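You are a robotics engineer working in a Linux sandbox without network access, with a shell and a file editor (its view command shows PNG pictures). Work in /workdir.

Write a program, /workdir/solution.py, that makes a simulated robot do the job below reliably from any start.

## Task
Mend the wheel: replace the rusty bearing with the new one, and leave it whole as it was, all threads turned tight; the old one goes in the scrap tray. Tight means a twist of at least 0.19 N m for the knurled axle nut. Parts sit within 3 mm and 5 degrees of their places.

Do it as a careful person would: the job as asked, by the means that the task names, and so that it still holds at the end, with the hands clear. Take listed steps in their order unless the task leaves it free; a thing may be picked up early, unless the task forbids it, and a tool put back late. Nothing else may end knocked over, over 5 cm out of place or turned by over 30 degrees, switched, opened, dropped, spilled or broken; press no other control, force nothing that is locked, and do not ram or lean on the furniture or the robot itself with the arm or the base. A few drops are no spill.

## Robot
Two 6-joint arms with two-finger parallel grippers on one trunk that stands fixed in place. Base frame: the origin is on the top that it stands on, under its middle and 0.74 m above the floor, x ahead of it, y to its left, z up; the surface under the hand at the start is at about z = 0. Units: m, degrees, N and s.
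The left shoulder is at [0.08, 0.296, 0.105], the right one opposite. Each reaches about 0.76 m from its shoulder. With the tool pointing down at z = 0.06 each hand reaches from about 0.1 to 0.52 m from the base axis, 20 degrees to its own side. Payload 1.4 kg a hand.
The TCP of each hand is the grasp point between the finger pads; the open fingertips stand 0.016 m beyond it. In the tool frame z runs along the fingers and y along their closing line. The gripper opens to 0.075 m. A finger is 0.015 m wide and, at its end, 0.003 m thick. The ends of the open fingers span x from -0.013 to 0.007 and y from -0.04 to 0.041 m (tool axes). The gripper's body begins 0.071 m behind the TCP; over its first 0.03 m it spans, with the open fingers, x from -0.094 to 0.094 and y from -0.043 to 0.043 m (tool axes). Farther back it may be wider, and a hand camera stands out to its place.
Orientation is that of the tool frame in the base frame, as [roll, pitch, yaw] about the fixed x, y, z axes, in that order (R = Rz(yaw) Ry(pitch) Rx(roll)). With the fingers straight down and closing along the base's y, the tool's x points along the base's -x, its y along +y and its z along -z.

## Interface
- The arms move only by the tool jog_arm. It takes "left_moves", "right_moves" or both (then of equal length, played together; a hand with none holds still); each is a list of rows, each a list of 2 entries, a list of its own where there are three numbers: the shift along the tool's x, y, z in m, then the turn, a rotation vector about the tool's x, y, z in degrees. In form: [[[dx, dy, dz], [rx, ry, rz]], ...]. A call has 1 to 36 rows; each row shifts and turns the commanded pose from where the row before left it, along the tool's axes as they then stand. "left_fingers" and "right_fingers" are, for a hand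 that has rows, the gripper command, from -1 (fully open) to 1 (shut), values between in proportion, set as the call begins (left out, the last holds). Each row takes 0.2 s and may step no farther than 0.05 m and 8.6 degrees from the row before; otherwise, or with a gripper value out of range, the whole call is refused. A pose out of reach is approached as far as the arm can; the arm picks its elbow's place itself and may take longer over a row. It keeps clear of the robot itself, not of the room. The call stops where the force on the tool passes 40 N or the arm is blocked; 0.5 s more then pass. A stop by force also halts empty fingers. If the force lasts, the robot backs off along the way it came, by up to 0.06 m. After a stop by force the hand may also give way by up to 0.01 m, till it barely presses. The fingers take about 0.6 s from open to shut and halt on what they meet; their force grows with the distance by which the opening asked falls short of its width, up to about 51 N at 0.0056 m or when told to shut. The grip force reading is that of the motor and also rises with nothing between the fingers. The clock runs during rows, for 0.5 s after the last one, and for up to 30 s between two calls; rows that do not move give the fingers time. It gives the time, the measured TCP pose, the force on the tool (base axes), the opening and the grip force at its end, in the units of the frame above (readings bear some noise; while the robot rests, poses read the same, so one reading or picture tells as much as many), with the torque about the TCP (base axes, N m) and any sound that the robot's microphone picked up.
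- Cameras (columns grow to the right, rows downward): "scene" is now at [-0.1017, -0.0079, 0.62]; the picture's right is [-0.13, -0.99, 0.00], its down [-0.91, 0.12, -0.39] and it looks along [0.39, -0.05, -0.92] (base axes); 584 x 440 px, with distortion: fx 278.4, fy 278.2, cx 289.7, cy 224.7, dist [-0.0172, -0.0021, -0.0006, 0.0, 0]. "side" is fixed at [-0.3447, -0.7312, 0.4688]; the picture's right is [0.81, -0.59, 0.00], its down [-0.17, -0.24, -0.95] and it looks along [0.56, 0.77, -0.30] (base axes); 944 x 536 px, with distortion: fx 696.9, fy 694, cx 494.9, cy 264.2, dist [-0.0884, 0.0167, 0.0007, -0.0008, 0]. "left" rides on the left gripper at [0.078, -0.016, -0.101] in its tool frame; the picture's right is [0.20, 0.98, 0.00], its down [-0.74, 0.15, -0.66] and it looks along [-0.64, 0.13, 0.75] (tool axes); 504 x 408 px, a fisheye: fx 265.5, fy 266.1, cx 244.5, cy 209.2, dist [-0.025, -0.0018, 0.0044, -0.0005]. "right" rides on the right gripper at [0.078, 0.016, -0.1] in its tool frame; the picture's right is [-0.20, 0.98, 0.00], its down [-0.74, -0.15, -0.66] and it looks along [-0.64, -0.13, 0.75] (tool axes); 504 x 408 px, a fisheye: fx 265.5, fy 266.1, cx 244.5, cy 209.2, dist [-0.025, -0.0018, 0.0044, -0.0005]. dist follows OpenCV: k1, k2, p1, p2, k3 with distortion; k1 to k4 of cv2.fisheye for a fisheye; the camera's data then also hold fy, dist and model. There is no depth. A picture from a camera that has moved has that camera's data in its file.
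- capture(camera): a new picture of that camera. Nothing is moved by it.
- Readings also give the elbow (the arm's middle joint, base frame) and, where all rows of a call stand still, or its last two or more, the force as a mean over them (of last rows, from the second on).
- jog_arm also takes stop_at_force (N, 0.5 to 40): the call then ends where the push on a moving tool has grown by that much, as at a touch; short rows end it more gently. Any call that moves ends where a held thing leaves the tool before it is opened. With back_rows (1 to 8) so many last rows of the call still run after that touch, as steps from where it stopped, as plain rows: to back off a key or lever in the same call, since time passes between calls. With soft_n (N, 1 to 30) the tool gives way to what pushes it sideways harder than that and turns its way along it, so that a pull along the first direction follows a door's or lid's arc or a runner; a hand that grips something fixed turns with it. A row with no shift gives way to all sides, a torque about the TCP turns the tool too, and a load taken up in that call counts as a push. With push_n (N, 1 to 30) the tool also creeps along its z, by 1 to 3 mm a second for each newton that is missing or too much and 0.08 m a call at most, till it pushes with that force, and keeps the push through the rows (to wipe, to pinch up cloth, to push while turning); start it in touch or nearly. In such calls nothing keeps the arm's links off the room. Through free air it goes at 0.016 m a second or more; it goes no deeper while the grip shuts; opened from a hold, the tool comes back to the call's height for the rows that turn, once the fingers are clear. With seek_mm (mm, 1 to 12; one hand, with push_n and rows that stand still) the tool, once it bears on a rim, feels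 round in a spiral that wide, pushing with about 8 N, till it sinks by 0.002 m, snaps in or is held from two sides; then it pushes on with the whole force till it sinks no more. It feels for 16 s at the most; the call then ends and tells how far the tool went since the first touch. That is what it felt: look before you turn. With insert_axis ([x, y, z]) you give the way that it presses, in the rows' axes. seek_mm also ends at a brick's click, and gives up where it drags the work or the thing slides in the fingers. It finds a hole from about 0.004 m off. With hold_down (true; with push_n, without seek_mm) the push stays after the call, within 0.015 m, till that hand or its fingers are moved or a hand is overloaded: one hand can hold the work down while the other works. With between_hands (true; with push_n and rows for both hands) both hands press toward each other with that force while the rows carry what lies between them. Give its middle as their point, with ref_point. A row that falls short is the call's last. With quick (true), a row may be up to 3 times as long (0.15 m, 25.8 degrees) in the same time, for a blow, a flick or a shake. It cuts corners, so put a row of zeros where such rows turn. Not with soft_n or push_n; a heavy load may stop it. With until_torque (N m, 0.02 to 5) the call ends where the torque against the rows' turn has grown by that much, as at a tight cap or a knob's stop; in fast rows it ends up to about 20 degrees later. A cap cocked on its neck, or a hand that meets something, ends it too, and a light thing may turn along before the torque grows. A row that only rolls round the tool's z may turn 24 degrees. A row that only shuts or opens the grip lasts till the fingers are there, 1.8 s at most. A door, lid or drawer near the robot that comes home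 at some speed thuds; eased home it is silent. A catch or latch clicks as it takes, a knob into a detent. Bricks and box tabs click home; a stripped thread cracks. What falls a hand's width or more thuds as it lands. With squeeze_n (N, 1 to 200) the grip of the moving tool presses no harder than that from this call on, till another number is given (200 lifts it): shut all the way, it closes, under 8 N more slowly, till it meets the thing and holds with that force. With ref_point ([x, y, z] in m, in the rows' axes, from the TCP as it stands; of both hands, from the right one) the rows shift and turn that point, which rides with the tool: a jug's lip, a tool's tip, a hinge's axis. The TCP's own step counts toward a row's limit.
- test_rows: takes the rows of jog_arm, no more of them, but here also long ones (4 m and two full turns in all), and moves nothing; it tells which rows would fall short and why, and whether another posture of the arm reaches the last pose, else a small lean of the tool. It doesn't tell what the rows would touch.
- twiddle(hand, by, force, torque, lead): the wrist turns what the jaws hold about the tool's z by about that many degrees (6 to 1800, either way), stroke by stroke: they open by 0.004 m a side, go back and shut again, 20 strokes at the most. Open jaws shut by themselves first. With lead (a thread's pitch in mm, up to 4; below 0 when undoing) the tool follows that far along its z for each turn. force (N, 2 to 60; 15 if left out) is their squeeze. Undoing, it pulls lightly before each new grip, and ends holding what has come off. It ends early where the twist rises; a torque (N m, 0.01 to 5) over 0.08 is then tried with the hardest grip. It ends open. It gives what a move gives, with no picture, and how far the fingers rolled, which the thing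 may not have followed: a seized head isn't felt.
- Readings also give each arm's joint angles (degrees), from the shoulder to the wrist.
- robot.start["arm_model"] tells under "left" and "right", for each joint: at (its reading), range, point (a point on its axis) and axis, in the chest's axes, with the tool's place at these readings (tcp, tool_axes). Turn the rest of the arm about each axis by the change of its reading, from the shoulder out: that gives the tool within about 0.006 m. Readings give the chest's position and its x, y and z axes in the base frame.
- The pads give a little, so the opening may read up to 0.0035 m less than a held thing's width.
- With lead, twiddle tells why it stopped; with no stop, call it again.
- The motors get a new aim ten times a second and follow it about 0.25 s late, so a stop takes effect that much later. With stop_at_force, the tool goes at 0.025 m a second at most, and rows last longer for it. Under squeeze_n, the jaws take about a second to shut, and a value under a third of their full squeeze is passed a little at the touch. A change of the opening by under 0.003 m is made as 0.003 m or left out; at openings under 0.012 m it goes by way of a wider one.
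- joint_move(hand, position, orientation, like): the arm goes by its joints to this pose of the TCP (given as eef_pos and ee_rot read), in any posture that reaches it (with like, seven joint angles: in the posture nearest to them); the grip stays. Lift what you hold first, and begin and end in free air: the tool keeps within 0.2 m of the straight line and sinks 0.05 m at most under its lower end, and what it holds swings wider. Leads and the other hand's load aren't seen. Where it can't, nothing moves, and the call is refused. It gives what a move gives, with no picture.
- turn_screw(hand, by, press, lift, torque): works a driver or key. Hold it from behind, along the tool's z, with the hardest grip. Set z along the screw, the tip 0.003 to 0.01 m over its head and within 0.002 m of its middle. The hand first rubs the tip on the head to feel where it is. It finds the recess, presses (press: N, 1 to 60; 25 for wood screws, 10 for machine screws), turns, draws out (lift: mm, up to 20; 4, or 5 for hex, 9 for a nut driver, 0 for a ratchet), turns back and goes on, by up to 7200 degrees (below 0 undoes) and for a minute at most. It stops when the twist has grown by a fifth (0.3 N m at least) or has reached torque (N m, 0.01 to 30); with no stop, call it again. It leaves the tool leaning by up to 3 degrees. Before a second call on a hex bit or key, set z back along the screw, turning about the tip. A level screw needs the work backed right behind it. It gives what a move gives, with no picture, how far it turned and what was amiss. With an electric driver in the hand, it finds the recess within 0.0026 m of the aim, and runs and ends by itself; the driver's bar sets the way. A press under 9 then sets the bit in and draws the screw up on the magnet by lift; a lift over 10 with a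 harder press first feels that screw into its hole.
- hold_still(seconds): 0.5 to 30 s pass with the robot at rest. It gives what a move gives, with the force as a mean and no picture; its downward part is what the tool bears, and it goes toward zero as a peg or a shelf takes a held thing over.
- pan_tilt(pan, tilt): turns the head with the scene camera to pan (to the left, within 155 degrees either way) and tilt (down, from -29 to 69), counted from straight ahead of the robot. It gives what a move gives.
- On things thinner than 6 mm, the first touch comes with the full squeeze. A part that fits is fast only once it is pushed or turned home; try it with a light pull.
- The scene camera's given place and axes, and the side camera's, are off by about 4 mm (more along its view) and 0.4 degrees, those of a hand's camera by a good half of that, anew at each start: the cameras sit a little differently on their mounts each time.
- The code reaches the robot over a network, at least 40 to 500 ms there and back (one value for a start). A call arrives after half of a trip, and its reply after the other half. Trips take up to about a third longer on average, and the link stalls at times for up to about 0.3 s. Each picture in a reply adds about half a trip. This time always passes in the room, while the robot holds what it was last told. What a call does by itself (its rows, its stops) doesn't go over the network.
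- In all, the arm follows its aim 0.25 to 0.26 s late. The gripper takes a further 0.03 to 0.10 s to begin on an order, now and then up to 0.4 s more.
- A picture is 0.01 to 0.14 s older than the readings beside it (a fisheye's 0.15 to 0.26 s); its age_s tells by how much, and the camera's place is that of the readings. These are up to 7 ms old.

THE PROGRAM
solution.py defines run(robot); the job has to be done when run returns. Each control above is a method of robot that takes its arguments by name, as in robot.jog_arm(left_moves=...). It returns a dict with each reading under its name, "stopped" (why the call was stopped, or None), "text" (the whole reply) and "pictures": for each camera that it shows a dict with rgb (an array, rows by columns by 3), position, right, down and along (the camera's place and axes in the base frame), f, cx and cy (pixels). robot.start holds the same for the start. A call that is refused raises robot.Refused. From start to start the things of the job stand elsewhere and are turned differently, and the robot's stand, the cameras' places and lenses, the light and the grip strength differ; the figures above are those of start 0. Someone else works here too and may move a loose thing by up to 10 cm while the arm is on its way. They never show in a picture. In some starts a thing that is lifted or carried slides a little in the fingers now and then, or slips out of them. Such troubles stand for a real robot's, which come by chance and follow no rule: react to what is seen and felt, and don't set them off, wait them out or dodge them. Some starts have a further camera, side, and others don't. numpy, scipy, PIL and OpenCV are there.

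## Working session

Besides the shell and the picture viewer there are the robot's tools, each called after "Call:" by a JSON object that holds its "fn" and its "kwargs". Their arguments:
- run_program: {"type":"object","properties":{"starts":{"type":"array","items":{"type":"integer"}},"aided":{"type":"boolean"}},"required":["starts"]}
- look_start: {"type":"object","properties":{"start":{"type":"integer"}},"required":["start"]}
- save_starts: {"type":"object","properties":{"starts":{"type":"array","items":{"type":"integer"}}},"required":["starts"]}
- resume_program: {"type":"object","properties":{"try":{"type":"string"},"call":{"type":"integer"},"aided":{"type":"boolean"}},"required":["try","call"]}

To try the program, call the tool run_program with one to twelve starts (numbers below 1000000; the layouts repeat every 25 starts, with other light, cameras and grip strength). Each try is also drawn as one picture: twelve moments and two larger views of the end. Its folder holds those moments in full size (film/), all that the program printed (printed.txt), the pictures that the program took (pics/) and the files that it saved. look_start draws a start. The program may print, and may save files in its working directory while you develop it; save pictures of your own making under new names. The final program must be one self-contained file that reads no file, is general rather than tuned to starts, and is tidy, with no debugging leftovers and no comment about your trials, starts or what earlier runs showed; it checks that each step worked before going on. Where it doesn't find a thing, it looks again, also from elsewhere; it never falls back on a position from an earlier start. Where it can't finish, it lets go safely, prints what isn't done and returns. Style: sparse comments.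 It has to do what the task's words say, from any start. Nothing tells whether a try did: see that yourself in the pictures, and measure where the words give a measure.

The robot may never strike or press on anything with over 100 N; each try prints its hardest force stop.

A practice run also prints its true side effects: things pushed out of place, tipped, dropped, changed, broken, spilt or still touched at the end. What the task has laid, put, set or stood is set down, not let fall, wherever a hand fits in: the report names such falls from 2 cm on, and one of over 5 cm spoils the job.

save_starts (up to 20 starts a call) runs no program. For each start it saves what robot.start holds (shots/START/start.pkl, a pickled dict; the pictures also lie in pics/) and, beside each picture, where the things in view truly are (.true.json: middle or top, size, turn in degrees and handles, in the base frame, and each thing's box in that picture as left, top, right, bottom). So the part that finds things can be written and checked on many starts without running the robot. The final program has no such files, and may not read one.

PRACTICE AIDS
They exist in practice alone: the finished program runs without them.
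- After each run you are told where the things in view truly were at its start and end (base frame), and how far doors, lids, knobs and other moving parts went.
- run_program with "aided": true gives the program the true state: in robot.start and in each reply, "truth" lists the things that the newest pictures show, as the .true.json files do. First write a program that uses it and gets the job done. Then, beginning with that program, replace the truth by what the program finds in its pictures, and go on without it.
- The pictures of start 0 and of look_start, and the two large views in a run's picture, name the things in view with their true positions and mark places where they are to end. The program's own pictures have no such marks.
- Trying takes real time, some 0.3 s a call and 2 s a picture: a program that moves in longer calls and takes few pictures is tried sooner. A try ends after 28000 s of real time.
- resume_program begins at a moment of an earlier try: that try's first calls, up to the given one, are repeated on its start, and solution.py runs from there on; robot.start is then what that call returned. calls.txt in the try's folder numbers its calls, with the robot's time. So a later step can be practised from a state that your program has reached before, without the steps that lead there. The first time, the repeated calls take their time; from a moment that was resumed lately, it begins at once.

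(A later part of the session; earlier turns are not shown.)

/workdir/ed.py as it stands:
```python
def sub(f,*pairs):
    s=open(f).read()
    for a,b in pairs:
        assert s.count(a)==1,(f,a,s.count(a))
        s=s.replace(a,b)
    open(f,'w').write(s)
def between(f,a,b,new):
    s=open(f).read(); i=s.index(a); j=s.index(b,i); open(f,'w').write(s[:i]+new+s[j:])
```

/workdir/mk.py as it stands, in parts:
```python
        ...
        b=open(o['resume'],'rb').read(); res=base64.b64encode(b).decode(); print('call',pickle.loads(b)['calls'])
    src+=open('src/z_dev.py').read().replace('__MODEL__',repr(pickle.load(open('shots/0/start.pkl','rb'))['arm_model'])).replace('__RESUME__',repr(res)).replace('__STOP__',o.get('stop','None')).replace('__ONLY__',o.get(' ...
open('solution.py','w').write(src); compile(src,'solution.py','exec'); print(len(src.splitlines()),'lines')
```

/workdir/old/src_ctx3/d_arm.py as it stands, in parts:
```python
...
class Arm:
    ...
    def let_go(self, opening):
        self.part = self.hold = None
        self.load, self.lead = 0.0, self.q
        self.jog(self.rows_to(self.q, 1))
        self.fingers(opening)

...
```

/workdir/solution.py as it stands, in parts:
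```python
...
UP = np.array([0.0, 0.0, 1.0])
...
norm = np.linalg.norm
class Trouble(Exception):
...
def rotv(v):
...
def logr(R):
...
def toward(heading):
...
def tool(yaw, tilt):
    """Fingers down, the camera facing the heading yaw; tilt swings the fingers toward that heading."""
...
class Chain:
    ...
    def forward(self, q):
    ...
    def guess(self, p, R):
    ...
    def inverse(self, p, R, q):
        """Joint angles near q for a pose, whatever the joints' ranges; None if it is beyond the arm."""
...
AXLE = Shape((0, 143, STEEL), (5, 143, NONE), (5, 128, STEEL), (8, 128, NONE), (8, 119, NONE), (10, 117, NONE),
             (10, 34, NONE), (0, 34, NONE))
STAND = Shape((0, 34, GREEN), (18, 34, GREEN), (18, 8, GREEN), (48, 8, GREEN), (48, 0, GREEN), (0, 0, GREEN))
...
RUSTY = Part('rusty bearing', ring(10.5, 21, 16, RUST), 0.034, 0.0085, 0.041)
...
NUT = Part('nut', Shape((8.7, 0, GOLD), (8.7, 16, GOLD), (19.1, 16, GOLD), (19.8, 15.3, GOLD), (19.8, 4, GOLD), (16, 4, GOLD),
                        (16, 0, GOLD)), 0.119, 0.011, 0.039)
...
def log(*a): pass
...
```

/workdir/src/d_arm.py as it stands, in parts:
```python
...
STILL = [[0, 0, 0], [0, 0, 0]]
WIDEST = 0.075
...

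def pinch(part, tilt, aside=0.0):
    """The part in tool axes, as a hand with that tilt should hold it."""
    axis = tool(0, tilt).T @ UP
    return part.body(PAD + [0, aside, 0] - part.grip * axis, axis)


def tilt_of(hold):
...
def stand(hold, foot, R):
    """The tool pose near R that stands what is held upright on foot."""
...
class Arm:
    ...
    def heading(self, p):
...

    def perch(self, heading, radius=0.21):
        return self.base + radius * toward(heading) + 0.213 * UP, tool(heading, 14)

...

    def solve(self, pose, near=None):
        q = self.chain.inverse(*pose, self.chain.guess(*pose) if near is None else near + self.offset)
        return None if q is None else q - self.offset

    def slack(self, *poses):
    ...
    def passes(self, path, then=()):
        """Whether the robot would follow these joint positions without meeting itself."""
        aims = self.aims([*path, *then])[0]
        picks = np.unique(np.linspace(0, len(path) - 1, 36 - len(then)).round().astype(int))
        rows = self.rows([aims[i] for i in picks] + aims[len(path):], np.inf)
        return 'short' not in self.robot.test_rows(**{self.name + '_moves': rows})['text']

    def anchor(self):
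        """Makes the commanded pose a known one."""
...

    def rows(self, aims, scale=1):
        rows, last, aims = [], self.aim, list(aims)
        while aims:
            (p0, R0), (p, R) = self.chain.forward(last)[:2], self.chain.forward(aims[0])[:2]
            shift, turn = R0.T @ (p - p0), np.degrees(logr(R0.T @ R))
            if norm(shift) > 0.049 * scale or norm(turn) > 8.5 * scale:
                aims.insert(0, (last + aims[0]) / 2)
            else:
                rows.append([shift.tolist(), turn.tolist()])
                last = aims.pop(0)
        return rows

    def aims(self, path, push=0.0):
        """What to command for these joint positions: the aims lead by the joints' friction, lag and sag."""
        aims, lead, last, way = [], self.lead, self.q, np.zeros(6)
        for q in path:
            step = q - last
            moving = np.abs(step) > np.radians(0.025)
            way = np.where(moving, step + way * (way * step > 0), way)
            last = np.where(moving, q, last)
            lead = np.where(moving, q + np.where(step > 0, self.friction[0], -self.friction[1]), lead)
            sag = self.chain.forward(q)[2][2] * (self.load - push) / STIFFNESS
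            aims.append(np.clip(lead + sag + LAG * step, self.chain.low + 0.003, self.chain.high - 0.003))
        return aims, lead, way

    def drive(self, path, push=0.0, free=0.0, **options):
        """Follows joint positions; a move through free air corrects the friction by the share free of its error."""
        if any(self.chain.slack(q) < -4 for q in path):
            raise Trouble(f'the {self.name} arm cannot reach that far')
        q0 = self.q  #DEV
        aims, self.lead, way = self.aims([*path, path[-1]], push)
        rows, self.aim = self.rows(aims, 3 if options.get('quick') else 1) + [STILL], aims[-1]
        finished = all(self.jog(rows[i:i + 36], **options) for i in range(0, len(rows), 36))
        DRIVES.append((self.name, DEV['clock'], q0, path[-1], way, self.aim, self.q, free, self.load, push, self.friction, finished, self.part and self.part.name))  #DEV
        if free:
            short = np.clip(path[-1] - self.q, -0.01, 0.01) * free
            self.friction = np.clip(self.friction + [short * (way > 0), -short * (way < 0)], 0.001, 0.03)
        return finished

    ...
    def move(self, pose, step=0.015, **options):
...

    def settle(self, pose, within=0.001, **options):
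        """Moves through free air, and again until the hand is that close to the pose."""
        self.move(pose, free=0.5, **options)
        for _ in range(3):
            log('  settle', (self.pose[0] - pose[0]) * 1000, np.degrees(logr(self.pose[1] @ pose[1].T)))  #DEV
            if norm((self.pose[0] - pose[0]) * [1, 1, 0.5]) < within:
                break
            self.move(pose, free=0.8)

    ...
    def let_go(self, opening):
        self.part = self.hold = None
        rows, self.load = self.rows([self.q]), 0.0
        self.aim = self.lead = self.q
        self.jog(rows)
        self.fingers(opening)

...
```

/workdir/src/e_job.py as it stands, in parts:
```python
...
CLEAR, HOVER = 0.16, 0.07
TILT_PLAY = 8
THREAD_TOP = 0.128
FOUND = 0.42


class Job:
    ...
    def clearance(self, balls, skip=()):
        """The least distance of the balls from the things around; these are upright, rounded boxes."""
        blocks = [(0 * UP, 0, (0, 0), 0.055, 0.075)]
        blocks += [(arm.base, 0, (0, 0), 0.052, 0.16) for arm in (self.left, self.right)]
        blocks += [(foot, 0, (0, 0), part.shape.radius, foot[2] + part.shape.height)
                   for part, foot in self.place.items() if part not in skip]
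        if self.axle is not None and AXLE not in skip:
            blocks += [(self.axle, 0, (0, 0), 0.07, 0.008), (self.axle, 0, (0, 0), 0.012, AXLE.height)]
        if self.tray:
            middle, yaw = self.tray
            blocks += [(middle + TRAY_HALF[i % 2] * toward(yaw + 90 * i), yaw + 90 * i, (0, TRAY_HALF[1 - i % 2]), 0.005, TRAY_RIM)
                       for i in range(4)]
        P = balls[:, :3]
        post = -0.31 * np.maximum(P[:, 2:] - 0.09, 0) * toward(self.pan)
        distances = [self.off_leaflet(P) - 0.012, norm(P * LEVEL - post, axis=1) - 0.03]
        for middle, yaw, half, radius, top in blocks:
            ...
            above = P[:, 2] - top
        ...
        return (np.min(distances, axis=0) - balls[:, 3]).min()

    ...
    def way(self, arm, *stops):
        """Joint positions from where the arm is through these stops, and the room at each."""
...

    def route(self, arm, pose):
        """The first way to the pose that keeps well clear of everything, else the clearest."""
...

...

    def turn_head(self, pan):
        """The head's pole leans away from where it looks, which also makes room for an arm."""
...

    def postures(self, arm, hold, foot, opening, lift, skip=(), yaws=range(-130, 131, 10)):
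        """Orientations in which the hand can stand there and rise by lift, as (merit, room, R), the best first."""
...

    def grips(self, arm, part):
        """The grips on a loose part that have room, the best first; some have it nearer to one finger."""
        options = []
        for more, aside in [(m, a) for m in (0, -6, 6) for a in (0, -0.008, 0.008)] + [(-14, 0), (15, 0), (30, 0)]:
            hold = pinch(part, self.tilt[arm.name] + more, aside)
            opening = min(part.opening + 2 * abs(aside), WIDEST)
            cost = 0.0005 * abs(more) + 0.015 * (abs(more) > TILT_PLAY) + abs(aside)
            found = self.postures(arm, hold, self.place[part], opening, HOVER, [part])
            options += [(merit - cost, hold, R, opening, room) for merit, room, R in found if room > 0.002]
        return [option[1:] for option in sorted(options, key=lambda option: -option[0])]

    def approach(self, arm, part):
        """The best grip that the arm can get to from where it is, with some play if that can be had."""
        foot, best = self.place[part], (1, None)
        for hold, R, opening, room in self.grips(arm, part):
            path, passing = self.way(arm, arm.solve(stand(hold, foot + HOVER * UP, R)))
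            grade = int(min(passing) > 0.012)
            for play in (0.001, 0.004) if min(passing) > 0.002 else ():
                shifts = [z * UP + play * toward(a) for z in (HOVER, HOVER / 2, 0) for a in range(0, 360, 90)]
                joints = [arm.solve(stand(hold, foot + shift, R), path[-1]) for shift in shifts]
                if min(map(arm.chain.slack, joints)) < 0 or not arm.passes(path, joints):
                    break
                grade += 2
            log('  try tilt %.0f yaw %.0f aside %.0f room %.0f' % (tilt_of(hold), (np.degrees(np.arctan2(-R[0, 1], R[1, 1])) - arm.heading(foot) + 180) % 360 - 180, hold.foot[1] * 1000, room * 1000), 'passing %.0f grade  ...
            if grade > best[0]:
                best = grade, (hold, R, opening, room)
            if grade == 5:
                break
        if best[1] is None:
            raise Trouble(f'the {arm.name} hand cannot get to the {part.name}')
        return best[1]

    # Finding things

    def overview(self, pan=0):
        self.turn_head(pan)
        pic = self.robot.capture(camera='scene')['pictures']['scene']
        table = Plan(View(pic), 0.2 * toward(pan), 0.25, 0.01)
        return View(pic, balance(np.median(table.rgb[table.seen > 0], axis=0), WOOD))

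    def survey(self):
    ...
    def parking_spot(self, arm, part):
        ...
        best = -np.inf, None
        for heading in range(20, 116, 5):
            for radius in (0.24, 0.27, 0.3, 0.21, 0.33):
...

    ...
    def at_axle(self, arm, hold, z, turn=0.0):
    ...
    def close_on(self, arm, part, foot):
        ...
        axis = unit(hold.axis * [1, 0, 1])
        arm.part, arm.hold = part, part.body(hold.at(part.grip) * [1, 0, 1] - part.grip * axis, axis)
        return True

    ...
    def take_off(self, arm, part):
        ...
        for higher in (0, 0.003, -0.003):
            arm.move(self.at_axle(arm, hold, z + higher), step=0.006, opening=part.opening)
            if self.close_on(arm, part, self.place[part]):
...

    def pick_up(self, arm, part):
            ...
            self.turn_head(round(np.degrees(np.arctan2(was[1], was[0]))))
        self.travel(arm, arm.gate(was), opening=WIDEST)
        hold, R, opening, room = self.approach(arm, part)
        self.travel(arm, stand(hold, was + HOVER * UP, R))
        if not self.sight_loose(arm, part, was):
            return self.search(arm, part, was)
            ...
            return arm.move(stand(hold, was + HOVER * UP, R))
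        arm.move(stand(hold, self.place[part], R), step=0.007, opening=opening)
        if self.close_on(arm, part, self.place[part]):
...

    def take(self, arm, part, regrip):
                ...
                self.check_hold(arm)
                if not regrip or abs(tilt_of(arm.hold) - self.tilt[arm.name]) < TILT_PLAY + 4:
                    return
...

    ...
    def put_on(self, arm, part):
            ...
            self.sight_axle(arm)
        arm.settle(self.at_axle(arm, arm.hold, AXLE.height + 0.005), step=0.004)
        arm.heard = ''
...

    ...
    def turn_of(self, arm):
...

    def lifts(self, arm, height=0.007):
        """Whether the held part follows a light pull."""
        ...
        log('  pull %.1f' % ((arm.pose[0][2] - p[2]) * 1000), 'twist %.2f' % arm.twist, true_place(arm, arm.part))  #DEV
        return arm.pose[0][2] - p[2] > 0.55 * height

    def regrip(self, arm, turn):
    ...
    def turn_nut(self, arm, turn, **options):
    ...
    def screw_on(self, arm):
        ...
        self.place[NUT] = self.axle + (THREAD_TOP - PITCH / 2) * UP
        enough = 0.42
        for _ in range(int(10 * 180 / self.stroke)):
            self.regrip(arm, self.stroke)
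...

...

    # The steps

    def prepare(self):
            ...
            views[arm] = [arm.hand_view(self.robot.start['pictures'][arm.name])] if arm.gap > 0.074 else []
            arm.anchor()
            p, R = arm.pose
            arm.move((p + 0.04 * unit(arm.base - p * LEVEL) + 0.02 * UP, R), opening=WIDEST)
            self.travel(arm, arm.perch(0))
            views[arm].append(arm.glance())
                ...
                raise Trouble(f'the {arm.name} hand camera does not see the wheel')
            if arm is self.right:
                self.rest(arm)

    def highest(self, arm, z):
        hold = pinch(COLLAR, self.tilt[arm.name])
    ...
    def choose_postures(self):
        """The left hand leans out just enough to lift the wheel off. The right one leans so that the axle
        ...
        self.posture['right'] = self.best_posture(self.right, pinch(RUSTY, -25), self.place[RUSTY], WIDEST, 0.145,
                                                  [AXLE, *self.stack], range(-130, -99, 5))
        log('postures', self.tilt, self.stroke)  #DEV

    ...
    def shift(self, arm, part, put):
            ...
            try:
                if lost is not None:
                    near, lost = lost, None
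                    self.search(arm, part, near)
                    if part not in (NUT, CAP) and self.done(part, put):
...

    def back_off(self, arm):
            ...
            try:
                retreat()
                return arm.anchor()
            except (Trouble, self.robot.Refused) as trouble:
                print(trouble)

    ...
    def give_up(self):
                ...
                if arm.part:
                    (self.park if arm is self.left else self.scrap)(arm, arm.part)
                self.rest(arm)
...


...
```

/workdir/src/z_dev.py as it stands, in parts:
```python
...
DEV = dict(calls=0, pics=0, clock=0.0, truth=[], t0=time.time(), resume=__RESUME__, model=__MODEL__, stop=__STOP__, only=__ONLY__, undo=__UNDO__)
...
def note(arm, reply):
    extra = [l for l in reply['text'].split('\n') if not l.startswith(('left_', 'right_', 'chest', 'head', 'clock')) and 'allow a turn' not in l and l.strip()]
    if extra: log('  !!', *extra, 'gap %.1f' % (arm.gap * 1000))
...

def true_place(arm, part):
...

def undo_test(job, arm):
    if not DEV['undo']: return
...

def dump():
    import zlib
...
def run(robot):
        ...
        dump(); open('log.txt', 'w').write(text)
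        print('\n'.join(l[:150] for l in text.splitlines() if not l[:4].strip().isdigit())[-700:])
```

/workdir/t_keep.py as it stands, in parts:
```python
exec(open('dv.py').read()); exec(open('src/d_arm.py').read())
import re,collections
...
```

```bash
cd /workdir && python3 - <<'EOF'
from ed import *
f='src/d_arm.py'
between(f,'    def perch(self','    def solve(self','''    def swung(self, q):
        return np.degrees(q[0]) * np.sign(self.chain.axes[0, 2])

    def perch(self, heading, radius=0.21):
        """Joint positions with the hand high up, at that heading and radius from the arm's base."""
        pose = self.base + [radius, 0, 0.213], tool(0, 14)
        q = self.chain.inverse(*pose, self.chain.guess(*pose))
        return np.r_[np.radians(heading) * np.sign(self.chain.axes[0, 2]), q[1:]]

    def gate(self, heading):
        """A perch on the way to that heading, well away from the trunk."""
        side = np.sign(self.base[1])
        return self.perch(side * max(side * heading, -25), 0.19)

''')
between(f,'    def rows(self','    def aims(self','''    def rows(self, aims, scale=1):
        """The rows to these aims and the aim that they end in. The robot rounds rows, so the remainder is carried on."""
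        rows, last, aims = [], self.aim, list(aims)
        p0, R0 = self.chain.forward(last)[:2]
        while aims:
            p, R = self.chain.forward(aims[0])[:2]
            shift, turn = (R0.T @ (p - p0)).round(4), np.degrees(logr(R0.T @ R)).round(1)
            if norm(shift) > 0.049 * scale or norm(turn) > 8.5 * scale:
                aims.insert(0, (last + aims[0]) / 2)
            else:
                rows.append([shift.tolist(), turn.tolist()])
                p0, R0, last = p0 + R0 @ shift, R0 @ rotv(np.radians(turn)), aims.pop(0)
        end = self.chain.inverse(p0, R0, last)
        return rows, last if end is None else end

''')
sub(f,("aims[len(path):], np.inf)","aims[len(path):], np.inf)[0]"),
("""        rows, self.aim = self.rows(aims, 3 if options.get('quick') else 1) + [STILL], aims[-1]
""","""        rows, self.aim = self.rows(aims, 3 if options.get('quick') else 1)
        rows.append(STILL)
"""),
("""        rows, self.load = self.rows([self.q]), 0.0
        self.aim = self.lead = self.q
""","""        self.load, self.lead = 0.0, self.q
        rows, self.aim = self.rows([self.q])
"""),
("def pinch(part, tilt, aside=0.0):","def pinch(part, tilt, aside=0.0, higher=0.0):"),("- part.grip * axis, axis)","- (part.grip + higher) * axis, axis)"),
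("""    def settle(self, pose, within=0.001, **options):
        \"\"\"Moves through free air, and again until the hand is that close to the pose.\"\"\"
        self.move(pose, free=0.5, **options)
        for _ in range(3):
""","""    def settle(self, pose, within, **options):
        \"\"\"Moves, and again until the hand is that close to the pose.\"\"\"
        self.move(pose, **options)
        for _ in range(2):
"""),("(self.pose[0] - pose[0]) * [1, 1, 0.5]) < within","self.pose[0] - pose[0]) < within"),("self.move(pose, free=0.8)","self.move(pose, free=0.6)"))
f='src/e_job.py'
between(f,'    def route(self, arm, pose):','    def turn_head','''    def route(self, arm, goal):
        """The first way to the goal that keeps well clear of everything, else the clearest."""
        if arm.chain.slack(goal) < -2:
            raise Trouble(f'the {arm.name} arm cannot reach that far')
        a, b = arm.swung(arm.q), arm.swung(goal)
        detours = [[arm.perch(h, r) for h in headings]
                   for headings in ([(a + b) / 2], [a], [b], [a, b]) for r in (0.21, 0.17, 0.26)]
        detours += [[arm.gate(a)], [arm.gate(b)], [arm.perch(a, 0.17), arm.gate(a)]]
        narrow = []
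        for detour in [[]] + detours:
            path, room = self.way(arm, *detour, goal)
            log('route', arm.name, arm.chain.forward(goal + arm.offset)[0] * 1000, 'vias', len(detour), 'room %.0f' % (min(room) * 1000))  #DEV
            if min(room) < min(0.022, room[0], room[-1]) - 0.003:
                if min(room) > min(0.003, room[0], room[-1]) - 0.003:
                    narrow.append((min(room), path))
            elif arm.passes(path):
                return path
        for _, path in sorted(narrow, key=lambda option: -option[0]):
            if arm.passes(path):
                return path
        raise Trouble(f'the {arm.name} arm finds no clear way')

    def go(self, arm, goal, **options):
        arm.drive(self.route(arm, goal), free=0.4, **options)

    def travel(self, arm, pose, **options):
        self.go(arm, arm.solve(pose), **options)

    def rest(self, arm):
        self.go(arm, arm.perch(60 if arm is self.left else 0))
        if self.pan:
            self.turn_head(0)

''')
between(f,'    def grips(self, arm, part):','    # Finding things','''    def grips(self, arm, part):
        """The grips on a loose part that have room, the best first; some have it nearer to one finger.
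        Beside the stand, the fingertips stay above its plate."""
        foot, options = self.place[part], []
        higher = max(0.0155 - part.grip, 0) * (norm((foot - self.axle)[:2]) < 0.125)
        for more, aside in [(m, a) for m in (0, -6, 6) for a in (0, -0.008, 0.008)] + [(-14, 0), (15, 0), (30, 0)]:
            hold = pinch(part, self.tilt[arm.name] + more, aside, higher)
            opening = min(part.opening + 2 * abs(aside), WIDEST)
            cost = 0.0005 * abs(more) + 0.015 * (abs(more) > TILT_PLAY) + abs(aside)
            found = self.postures(arm, hold, foot, opening, HOVER, [part, STAND])
            options += [(merit - cost, hold, R, opening, room) for merit, room, R in found if room > 0.002]
        return [option[1:] for option in sorted(options, key=lambda option: -option[0])]

    def approach(self, arm, part):
        """The best grip that the arm can get to, with some play if that can be had, and the way there."""
        foot, best = self.place[part], (0, None)
        for hold, R, opening, room in self.grips(arm, part):
            goal = arm.solve(stand(hold, foot + HOVER * UP, R))
            path, passing = self.way(arm, goal)
            if min(passing) < 0.012:
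                folded = self.way(arm, arm.perch(arm.swung(goal), 0.17), goal)
                path, passing = max((path, passing), folded, key=lambda way: min(way[1]))
            bonus, grade = (min(passing) > 0.012) + 2 * (not self.askew(arm, hold)), 0
            for play, points in ((0.001, 1), (0.004, 4)) if min(passing) > 0.002 and bonus + 4 > best[0] else ():
                shifts = [z * UP + play * toward(a) for z in (HOVER, HOVER / 2, 0) for a in range(0, 360, 90)]
                joints = [arm.solve(stand(hold, foot + shift, R), goal) for shift in shifts]
                if min(map(arm.chain.slack, joints)) < 0 or not arm.passes(path, joints):
                    break
                grade = bonus + points
            log('  try tilt %.0f yaw %.0f aside %.0f room %.0f' % (tilt_of(hold), (np.degrees(np.arctan2(-R[0, 1], R[1, 1])) - arm.heading(foot) + 180) % 360 - 180, hold.foot[1] * 1000, room * 1000), 'passing %.0f grade %d' % (min(passing) * 1000, grade))  #DEV
            if grade > best[0]:
                best = grade, (hold, R, opening, room, path)
                DEV['choice'] = 'tilt %.0f yaw %.0f aside %.0f room %.0f' % (tilt_of(hold), (np.degrees(np.arctan2(-R[0, 1], R[1, 1])) - arm.heading(foot) + 180) % 360 - 180, hold.foot[1] * 1000, room * 1000), 'passing %.0f grade %d' % (min(passing) * 1000, grade)  #DEV
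            if grade == 7:
                break
        if best[1] is None:
            raise Trouble(f'the {arm.name} hand cannot get to the {part.name}')
        log('  chose', *DEV['choice'])  #DEV
        return best[1]

    def askew(self, arm, hold):
        return abs(tilt_of(hold) - self.tilt[arm.name]) > TILT_PLAY + 4

''')
sub(f,("""        if self.axle is not None and AXLE not in skip:
            blocks += [(self.axle, 0, (0, 0), 0.07, 0.008), (self.axle, 0, (0, 0), 0.012, AXLE.height)]
""","""        if self.axle is not None:
            blocks += [(self.axle, 0, (0, 0), radius, top)
                       for shape, radius, top in ((STAND, 0.075, 0.008), (AXLE, 0.019, AXLE.height)) if shape not in skip]
"""),
("[AXLE, *self.stack], range","[AXLE, STAND, *self.stack], range"),
("""        self.travel(arm, arm.gate(was), opening=WIDEST)
        hold, R, opening, room = self.approach(arm, part)
        self.travel(arm, stand(hold, was + HOVER * UP, R))
""","""        self.go(arm, arm.gate(arm.heading(was)), opening=WIDEST)
        hold, R, opening, room, path = self.approach(arm, part)
        arm.drive(path, free=0.4)
"""),
("arm.move(stand(hold, self.place[part], R), step=0.007, opening=opening)","arm.settle(stand(hold, self.place[part], R), 0.003, step=0.007, opening=opening)"),
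("arm.move(self.at_axle(arm, hold, z + higher), step=0.006, opening=part.opening)","arm.settle(self.at_axle(arm, hold, z + higher), 0.003, step=0.006, opening=part.opening)"),
("if not regrip or abs(tilt_of(arm.hold) - self.tilt[arm.name]) < TILT_PLAY + 4:","if not (regrip and self.askew(arm, arm.hold)):"),
("AXLE.height + 0.005), step=0.004)","AXLE.height + 0.005), 0.0015, step=0.004, free=0.4)"),
("self.travel(arm, arm.perch(0))","self.go(arm, arm.perch(0))"),
("for heading in range(20, 116, 5):","for heading in range(20, 116, 5) if arm is self.left else range(60, -16, -5):"),
("""            if arm is self.right:
                self.rest(arm)
""","""            if arm is self.right:
                self.rest(arm)
        self.choose_postures()
"""),
("(self.park if arm is self.left else self.scrap)(arm, arm.part)","(self.scrap if arm.part is RUSTY else self.park)(arm, arm.part)"),
("""            try:
                if lost is not None:
""","""            try:
                arm.anchor()
                if lost is not None:
"""),
("""                retreat()
                return arm.anchor()
""","""                return retreat()
"""),
("def lifts(self, arm, height=0.007):","def lifts(self, arm, height=0.008):"),("> 0.55 * height","> 0.0025"),
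)
EOF
cat > exp_nut.py <<'EOF'

def probe(self, arm):
    def sweep(sign,n,step,stop):
        self.regrip(arm,0); turn=self.turn_of(arm); out=[]
        for i in range(1,n+1):
            arm.move(self.at_axle(arm,arm.hold,self.place[NUT][2],turn+sign*step*i))
            out.append('%.0f:%.2f%s'%(self.turn_of(arm)-turn,arm.twist,':'+true_place(arm,NUT).split('y')[-1] if i%4==0 or abs(arm.twist)>0.5 else ''))
            if abs(arm.twist)>stop: break
        print('SWEEP',sign,*out,arm.heard)
    if round(self.robot.start['right_eef_pos'][1],2)<-0.25 and self.axle[1]<0.025: sweep(-1,25,0.7,1.3)
    sweep(1,25,2,2); sweep(-1,45,1.5,0.55); sweep(1,25,2,2)
    raise SystemExit
Job.unscrew=probe
_r2=run
def run(robot):
    try: _r2(robot)
    except SystemExit: pass
EOF
python3 mk.py dev && cat exp_nut.py >> solution.py
```

```text
1556 lines
```

Call:
{"fn": "run_program", "kwargs": {"starts": [3,1], "aided": true}}

```text
start 3: the program ran to its end; ended at 285 s after 233 calls; force stops 0; side effects: axle nut is still touched; picture: runs/030_start3/film.png
truly, at the start (base frame, m): bearing middle [0.121, -0.193, 0.008], turned 81.0 degrees; sack truck wheel middle [0.165, 0.0, 0.071], turned -90.0 degrees; bearing middle [0.165, 0.0, 0.1], turned -90.0 degrees; spacer collar middle [0.165, 0.0, 0.113], turned -90.0 degrees; knurled axle nut middle [0.165, 0.0, 0.127], turned -90.0 degrees; hub cap middle [0.165, 0.0, 0.144], turned -90.0 degrees; scrap tray inside top [0.26, -0.27, 0.004], turned -90.0 degrees; scrap tray middle [0.26, -0.27, 0.018], turned -90.0 degrees; leaflet middle [0.413, 0.108, 0.133], turned -85.0 degrees; deadbolt middle [0.665, -0.06, 0.01], turned -11.0 degrees; bolt keep middle [0.315, 0.7, 0.012], turned -86.0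 degrees
truly, at the end (base frame, m): bearing middle [0.121, -0.193, 0.008], turned 81.0 degrees; sack truck wheel middle [0.165, 0.0, 0.071], turned -90.0 degrees; bearing middle [0.165, 0.0, 0.1], turned -90.0 degrees; spacer collar middle [0.165, 0.0, 0.113], turned -90.0 degrees; knurled axle nut middle [0.165, 0.0, 0.127], turned -41.0 degrees; hub cap middle [0.271, 0.409, 0.009], turned 6.0 degrees; scrap tray inside top [0.26, -0.27, 0.004], turned -90.0 degrees; scrap tray middle [0.26, -0.27, 0.018], turned -90.0 degrees; leaflet middle [0.413, 0.108, 0.133], turned -85.0 degrees
truly, parts that move: way bar (green end pushed in: it drives in; red: o slides from -5 (shut) to 5 (open) mm: 5 at the start, 5 to 5 on the way, 5 at the end
SWEEP -1 -0:0.18 -0:0.24 -0:0.38 -1:0.39:-90 -2:0.35 -3:0.31 -3:0.32 -4:0.32:-90 -4:0.39 -5:0.48 -5:0.51:-90 -5:0.60:-90 -5:0.61:-90 -5:0.79:-90 -6:0.
SWEEP 1 0:-0.34 2:-0.38 4:-0.44 5:-0.45:-85 8:-0.41 10:-0.34 12:-0.38 15:-0.33:-76 17:-0.27 19:-0.25 21:-0.18 23:-0.17:-67 25:-0.16 27:-0.15 29:-0.15 
SWEEP -1 -2:0.13 -3:0.16 -5:0.13 -6:0.15:-46 -7:0.09 -9:0.12 -10:0.13 -12:0.10:-52 -13:0.07 -15:0.09 -16:0.08 -18:0.09:-58 -19:0.15 -21:0.11 -22:0.13 
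SWEEP 1 0:-0.36 2:-0.47 4:-0.40 6:-0.39:-84 8:-0.42 10:-0.37 12:-0.29 14:-0.30:-76 17:-0.27 19:-0.25 21:-0.23 23:-0.15:-67 25:-0.13 27:-0.19 30:-0.10

start 1: the program ran to its end; ended at 206 s after 186 calls; force stops 0; side effects: axle nut is still touched; picture: runs/030_start1/film.png
truly, at the start (base frame, m): bearing middle [0.114, -0.097, 0.008], turned 160.0 degrees; sack truck wheel middle [0.165, 0.05, 0.071], turned -90.0 degrees; bearing middle [0.165, 0.05, 0.1], turned -90.0 degrees; spacer collar middle [0.165, 0.05, 0.113], turned -90.0 degrees; knurled axle nut middle [0.165, 0.05, 0.127], turned -90.0 degrees; hub cap middle [0.165, 0.05, 0.144], turned -90.0 degrees; scrap tray inside top [0.26, -0.22, 0.004], turned -90.0 degrees; scrap tray middle [0.26, -0.22, 0.018], turned -90.0 degrees; leaflet middle [0.448, 0.114, 0.133], turned -80.0 degrees; deadbolt middle [0.665, -0.01, 0.01], turned -11.0 degrees
truly, at the end (base frame, m): bearing middle [0.114, -0.097, 0.008], turned 160.0 degrees; sack truck wheel middle [0.165, 0.05, 0.071], turned -90.0 degrees; bearing middle [0.165, 0.05, 0.1], turned -90.0 degrees; spacer collar middle [0.165, 0.05, 0.113], turned -90.0 degrees; knurled axle nut middle [0.165, 0.05, 0.127], turned -39.0 degrees; hub cap middle [0.289, 0.39, 0.009], turned 3.0 degrees; scrap tray inside top [0.26, -0.22, 0.004], turned -90.0 degrees; scrap tray middle [0.26, -0.22, 0.018], turned -90.0 degrees; leaflet middle [0.448, 0.114, 0.133], turned -80.0 degrees
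SWEEP 1 0:-0.33 2:-0.42 4:-0.40 5:-0.44:-85 8:-0.40 10:-0.39 12:-0.34 14:-0.31:-76 17:-0.27 19:-0.21 21:-0.23 23:-0.17:-67 25:-0.16 27:-0.13 30:-0.10 
SWEEP -1 -1:0.13 -3:0.12 -4:0.08 -6:0.16:-46 -7:0.14 -8:0.10 -10:0.12 -12:0.12:-52 -14:0.14 -15:0.08 -16:0.14 -18:0.08:-57 -19:0.14 -20:0.08 -22:0.11 
SWEEP 1 -0:-0.32 2:-0.43 3:-0.39 5:-0.43:-85 8:-0.40 10:-0.36 12:-0.32 14:-0.30:-75 16:-0.28 19:-0.26 21:-0.19 23:-0.15:-67 25:-0.13 27:-0.10 29:-0.10
```

```bash
cd /workdir && grep -h "SWEEP\|!!" runs/030*/log.txt | cut -c1-900
```

```text
  50   !! heard: pop gap 28.7
SWEEP 1 0:-0.33 2:-0.42 4:-0.40 5:-0.44:-85 8:-0.40 10:-0.39 12:-0.34 14:-0.31:-76 17:-0.27 19:-0.21 21:-0.23 23:-0.17:-67 25:-0.16 27:-0.13 30:-0.10 32:-0.15:-58 33:-0.09 35:-0.14 37:-0.09 39:-0.12:-50 41:-0.08 43:-0.08 45:-0.12 47:-0.08:-42 49:-0.10 heard: pop
SWEEP -1 -1:0.13 -3:0.12 -4:0.08 -6:0.16:-46 -7:0.14 -8:0.10 -10:0.12 -12:0.12:-52 -14:0.14 -15:0.08 -16:0.14 -18:0.08:-57 -19:0.14 -20:0.08 -22:0.11 -24:0.16:-63 -25:0.18 -27:0.21 -28:0.17 -29:0.15:-69 -30:0.20 -32:0.25 -33:0.24 -35:0.27:-74 -36:0.29 -38:0.29 -39:0.40 -41:0.31:-80 -42:0.37 -44:0.38 -45:0.37 -46:0.42:-86 -47:0.42 -49:0.37 -50:0.36 -51:0.56:-90 heard: pop
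SWEEP 1 -0:-0.32 2:-0.43 3:-0.39 5:-0.43:-85 8:-0.40 10:-0.36 12:-0.32 14:-0.30:-75 16:-0.28 19:-0.26 21:-0.19 23:-0.15:-67 25:-0.13 27:-0.10 29:-0.10 31:-0.05:-58 33:-0.13 36:-0.11 37:-0.11 39:-0.13:-50 41:-0.15 44:-0.09 45:-0.08 47:-0.06:-42 49:-0.10 heard: pop
  57   !! heard: pop gap 28.4
SWEEP -1 -0:0.18 -0:0.24 -0:0.38 -1:0.39:-90 -2:0.35 -3:0.31 -3:0.32 -4:0.32:-90 -4:0.39 -5:0.48 -5:0.51:-90 -5:0.60:-90 -5:0.61:-90 -5:0.79:-90 -6:0.90:-90 -6:0.92:-90 -7:1.01:-90 -7:1.02:-90 -7:1.09:-90 -8:1.15:-90 -8:1.21:-90 -8:1.24:-90 -9:1.25:-90 -9:1.28:-90 -10:1.37:-90 heard: pop
SWEEP 1 0:-0.34 2:-0.38 4:-0.44 5:-0.45:-85 8:-0.41 10:-0.34 12:-0.38 15:-0.33:-76 17:-0.27 19:-0.25 21:-0.18 23:-0.17:-67 25:-0.16 27:-0.15 29:-0.15 32:-0.14:-58 34:-0.08 36:-0.09 38:-0.13 40:-0.10:-50 41:-0.15 43:-0.12 45:-0.13 47:-0.14:-42 49:-0.10 heard: pop
SWEEP -1 -2:0.13 -3:0.16 -5:0.13 -6:0.15:-46 -7:0.09 -9:0.12 -10:0.13 -12:0.10:-52 -13:0.07 -15:0.09 -16:0.08 -18:0.09:-58 -19:0.15 -21:0.11 -22:0.13 -24:0.19:-64 -25:0.15 -26:0.20 -28:0.21 -29:0.18:-69 -31:0.21 -32:0.28 -34:0.25 -35:0.28:-75 -37:0.28 -38:0.28 -39:0.34 -41:0.33:-81 -42:0.38 -44:0.32 -45:0.40 -47:0.39:-86 -48:0.43 -49:0.44 -51:0.41 -51:0.64:-90 heard: pop
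SWEEP 1 0:-0.36 2:-0.47 4:-0.40 6:-0.39:-84 8:-0.42 10:-0.37 12:-0.29 14:-0.30:-76 17:-0.27 19:-0.25 21:-0.23 23:-0.15:-67 25:-0.13 27:-0.19 30:-0.10 31:-0.09:-59 33:-0.12 35:-0.13 38:-0.11 39:-0.14:-51 41:-0.14 43:-0.15 45:-0.11 47:-0.10:-43 49:-0.16 heard: pop
```

```bash
cd /workdir && python3 - <<'EOF'
from ed import *
f='src/e_job.py'
between(f,'        enough = 0.42\n','    # The steps','''        enough = FIRM
        for _ in range(int(10 * 180 / self.stroke)):
            self.regrip(arm, self.stroke)
            if not self.turn_nut(arm, -self.stroke, until_torque=0.25) or arm.twist > 0.28:
                if self.tighten(arm) > enough:
                    return self.stack.remove(NUT)
                enough = max(enough - 0.06, TIGHT + WRIST_FRICTION)
        arm.let_go(NUT.opening)
        raise Trouble('the nut does not get tight')

    def tighten(self, arm):
        """Turns on by small steps until the nut stands firm; returns the greatest twist felt."""
        self.regrip(arm, 15)
        turn, most = self.turn_of(arm), 0.0
        for _ in range(22):
            turn = min(turn, self.turn_of(arm)) - 1.6
            arm.move(self.at_axle(arm, arm.hold, self.place[NUT][2], turn))
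            log('  tighten %.1f twist %.2f' % (self.turn_of(arm), arm.twist), true_place(arm, NUT) if arm.twist > 0.5 else '')  #DEV
            most = max(most, arm.twist)
            if most > FIRM:
                break
        return most

''')
sub(f,("FOUND = 0.42\n","FOUND = 0.42\nTIGHT, WRIST_FRICTION, FIRM = 0.19, 0.2, 0.6\n"))
f='src/z_dev.py'
sub(f,("and 'allow a turn' not in l","and 'allow a turn' not in l and 'stops so far' not in l"),
("'\\n'.join(l[:150] for l in text.splitlines() if not l[:4].strip().isdigit())[-700:]","'\\n'.join(l[:100] for l in text.splitlines() if not l[:4].strip().isdigit())[-400:]"))
between(f,'def undo_test','def dump','')
EOF
python3 mk.py dev
```

```text
1546 lines
```

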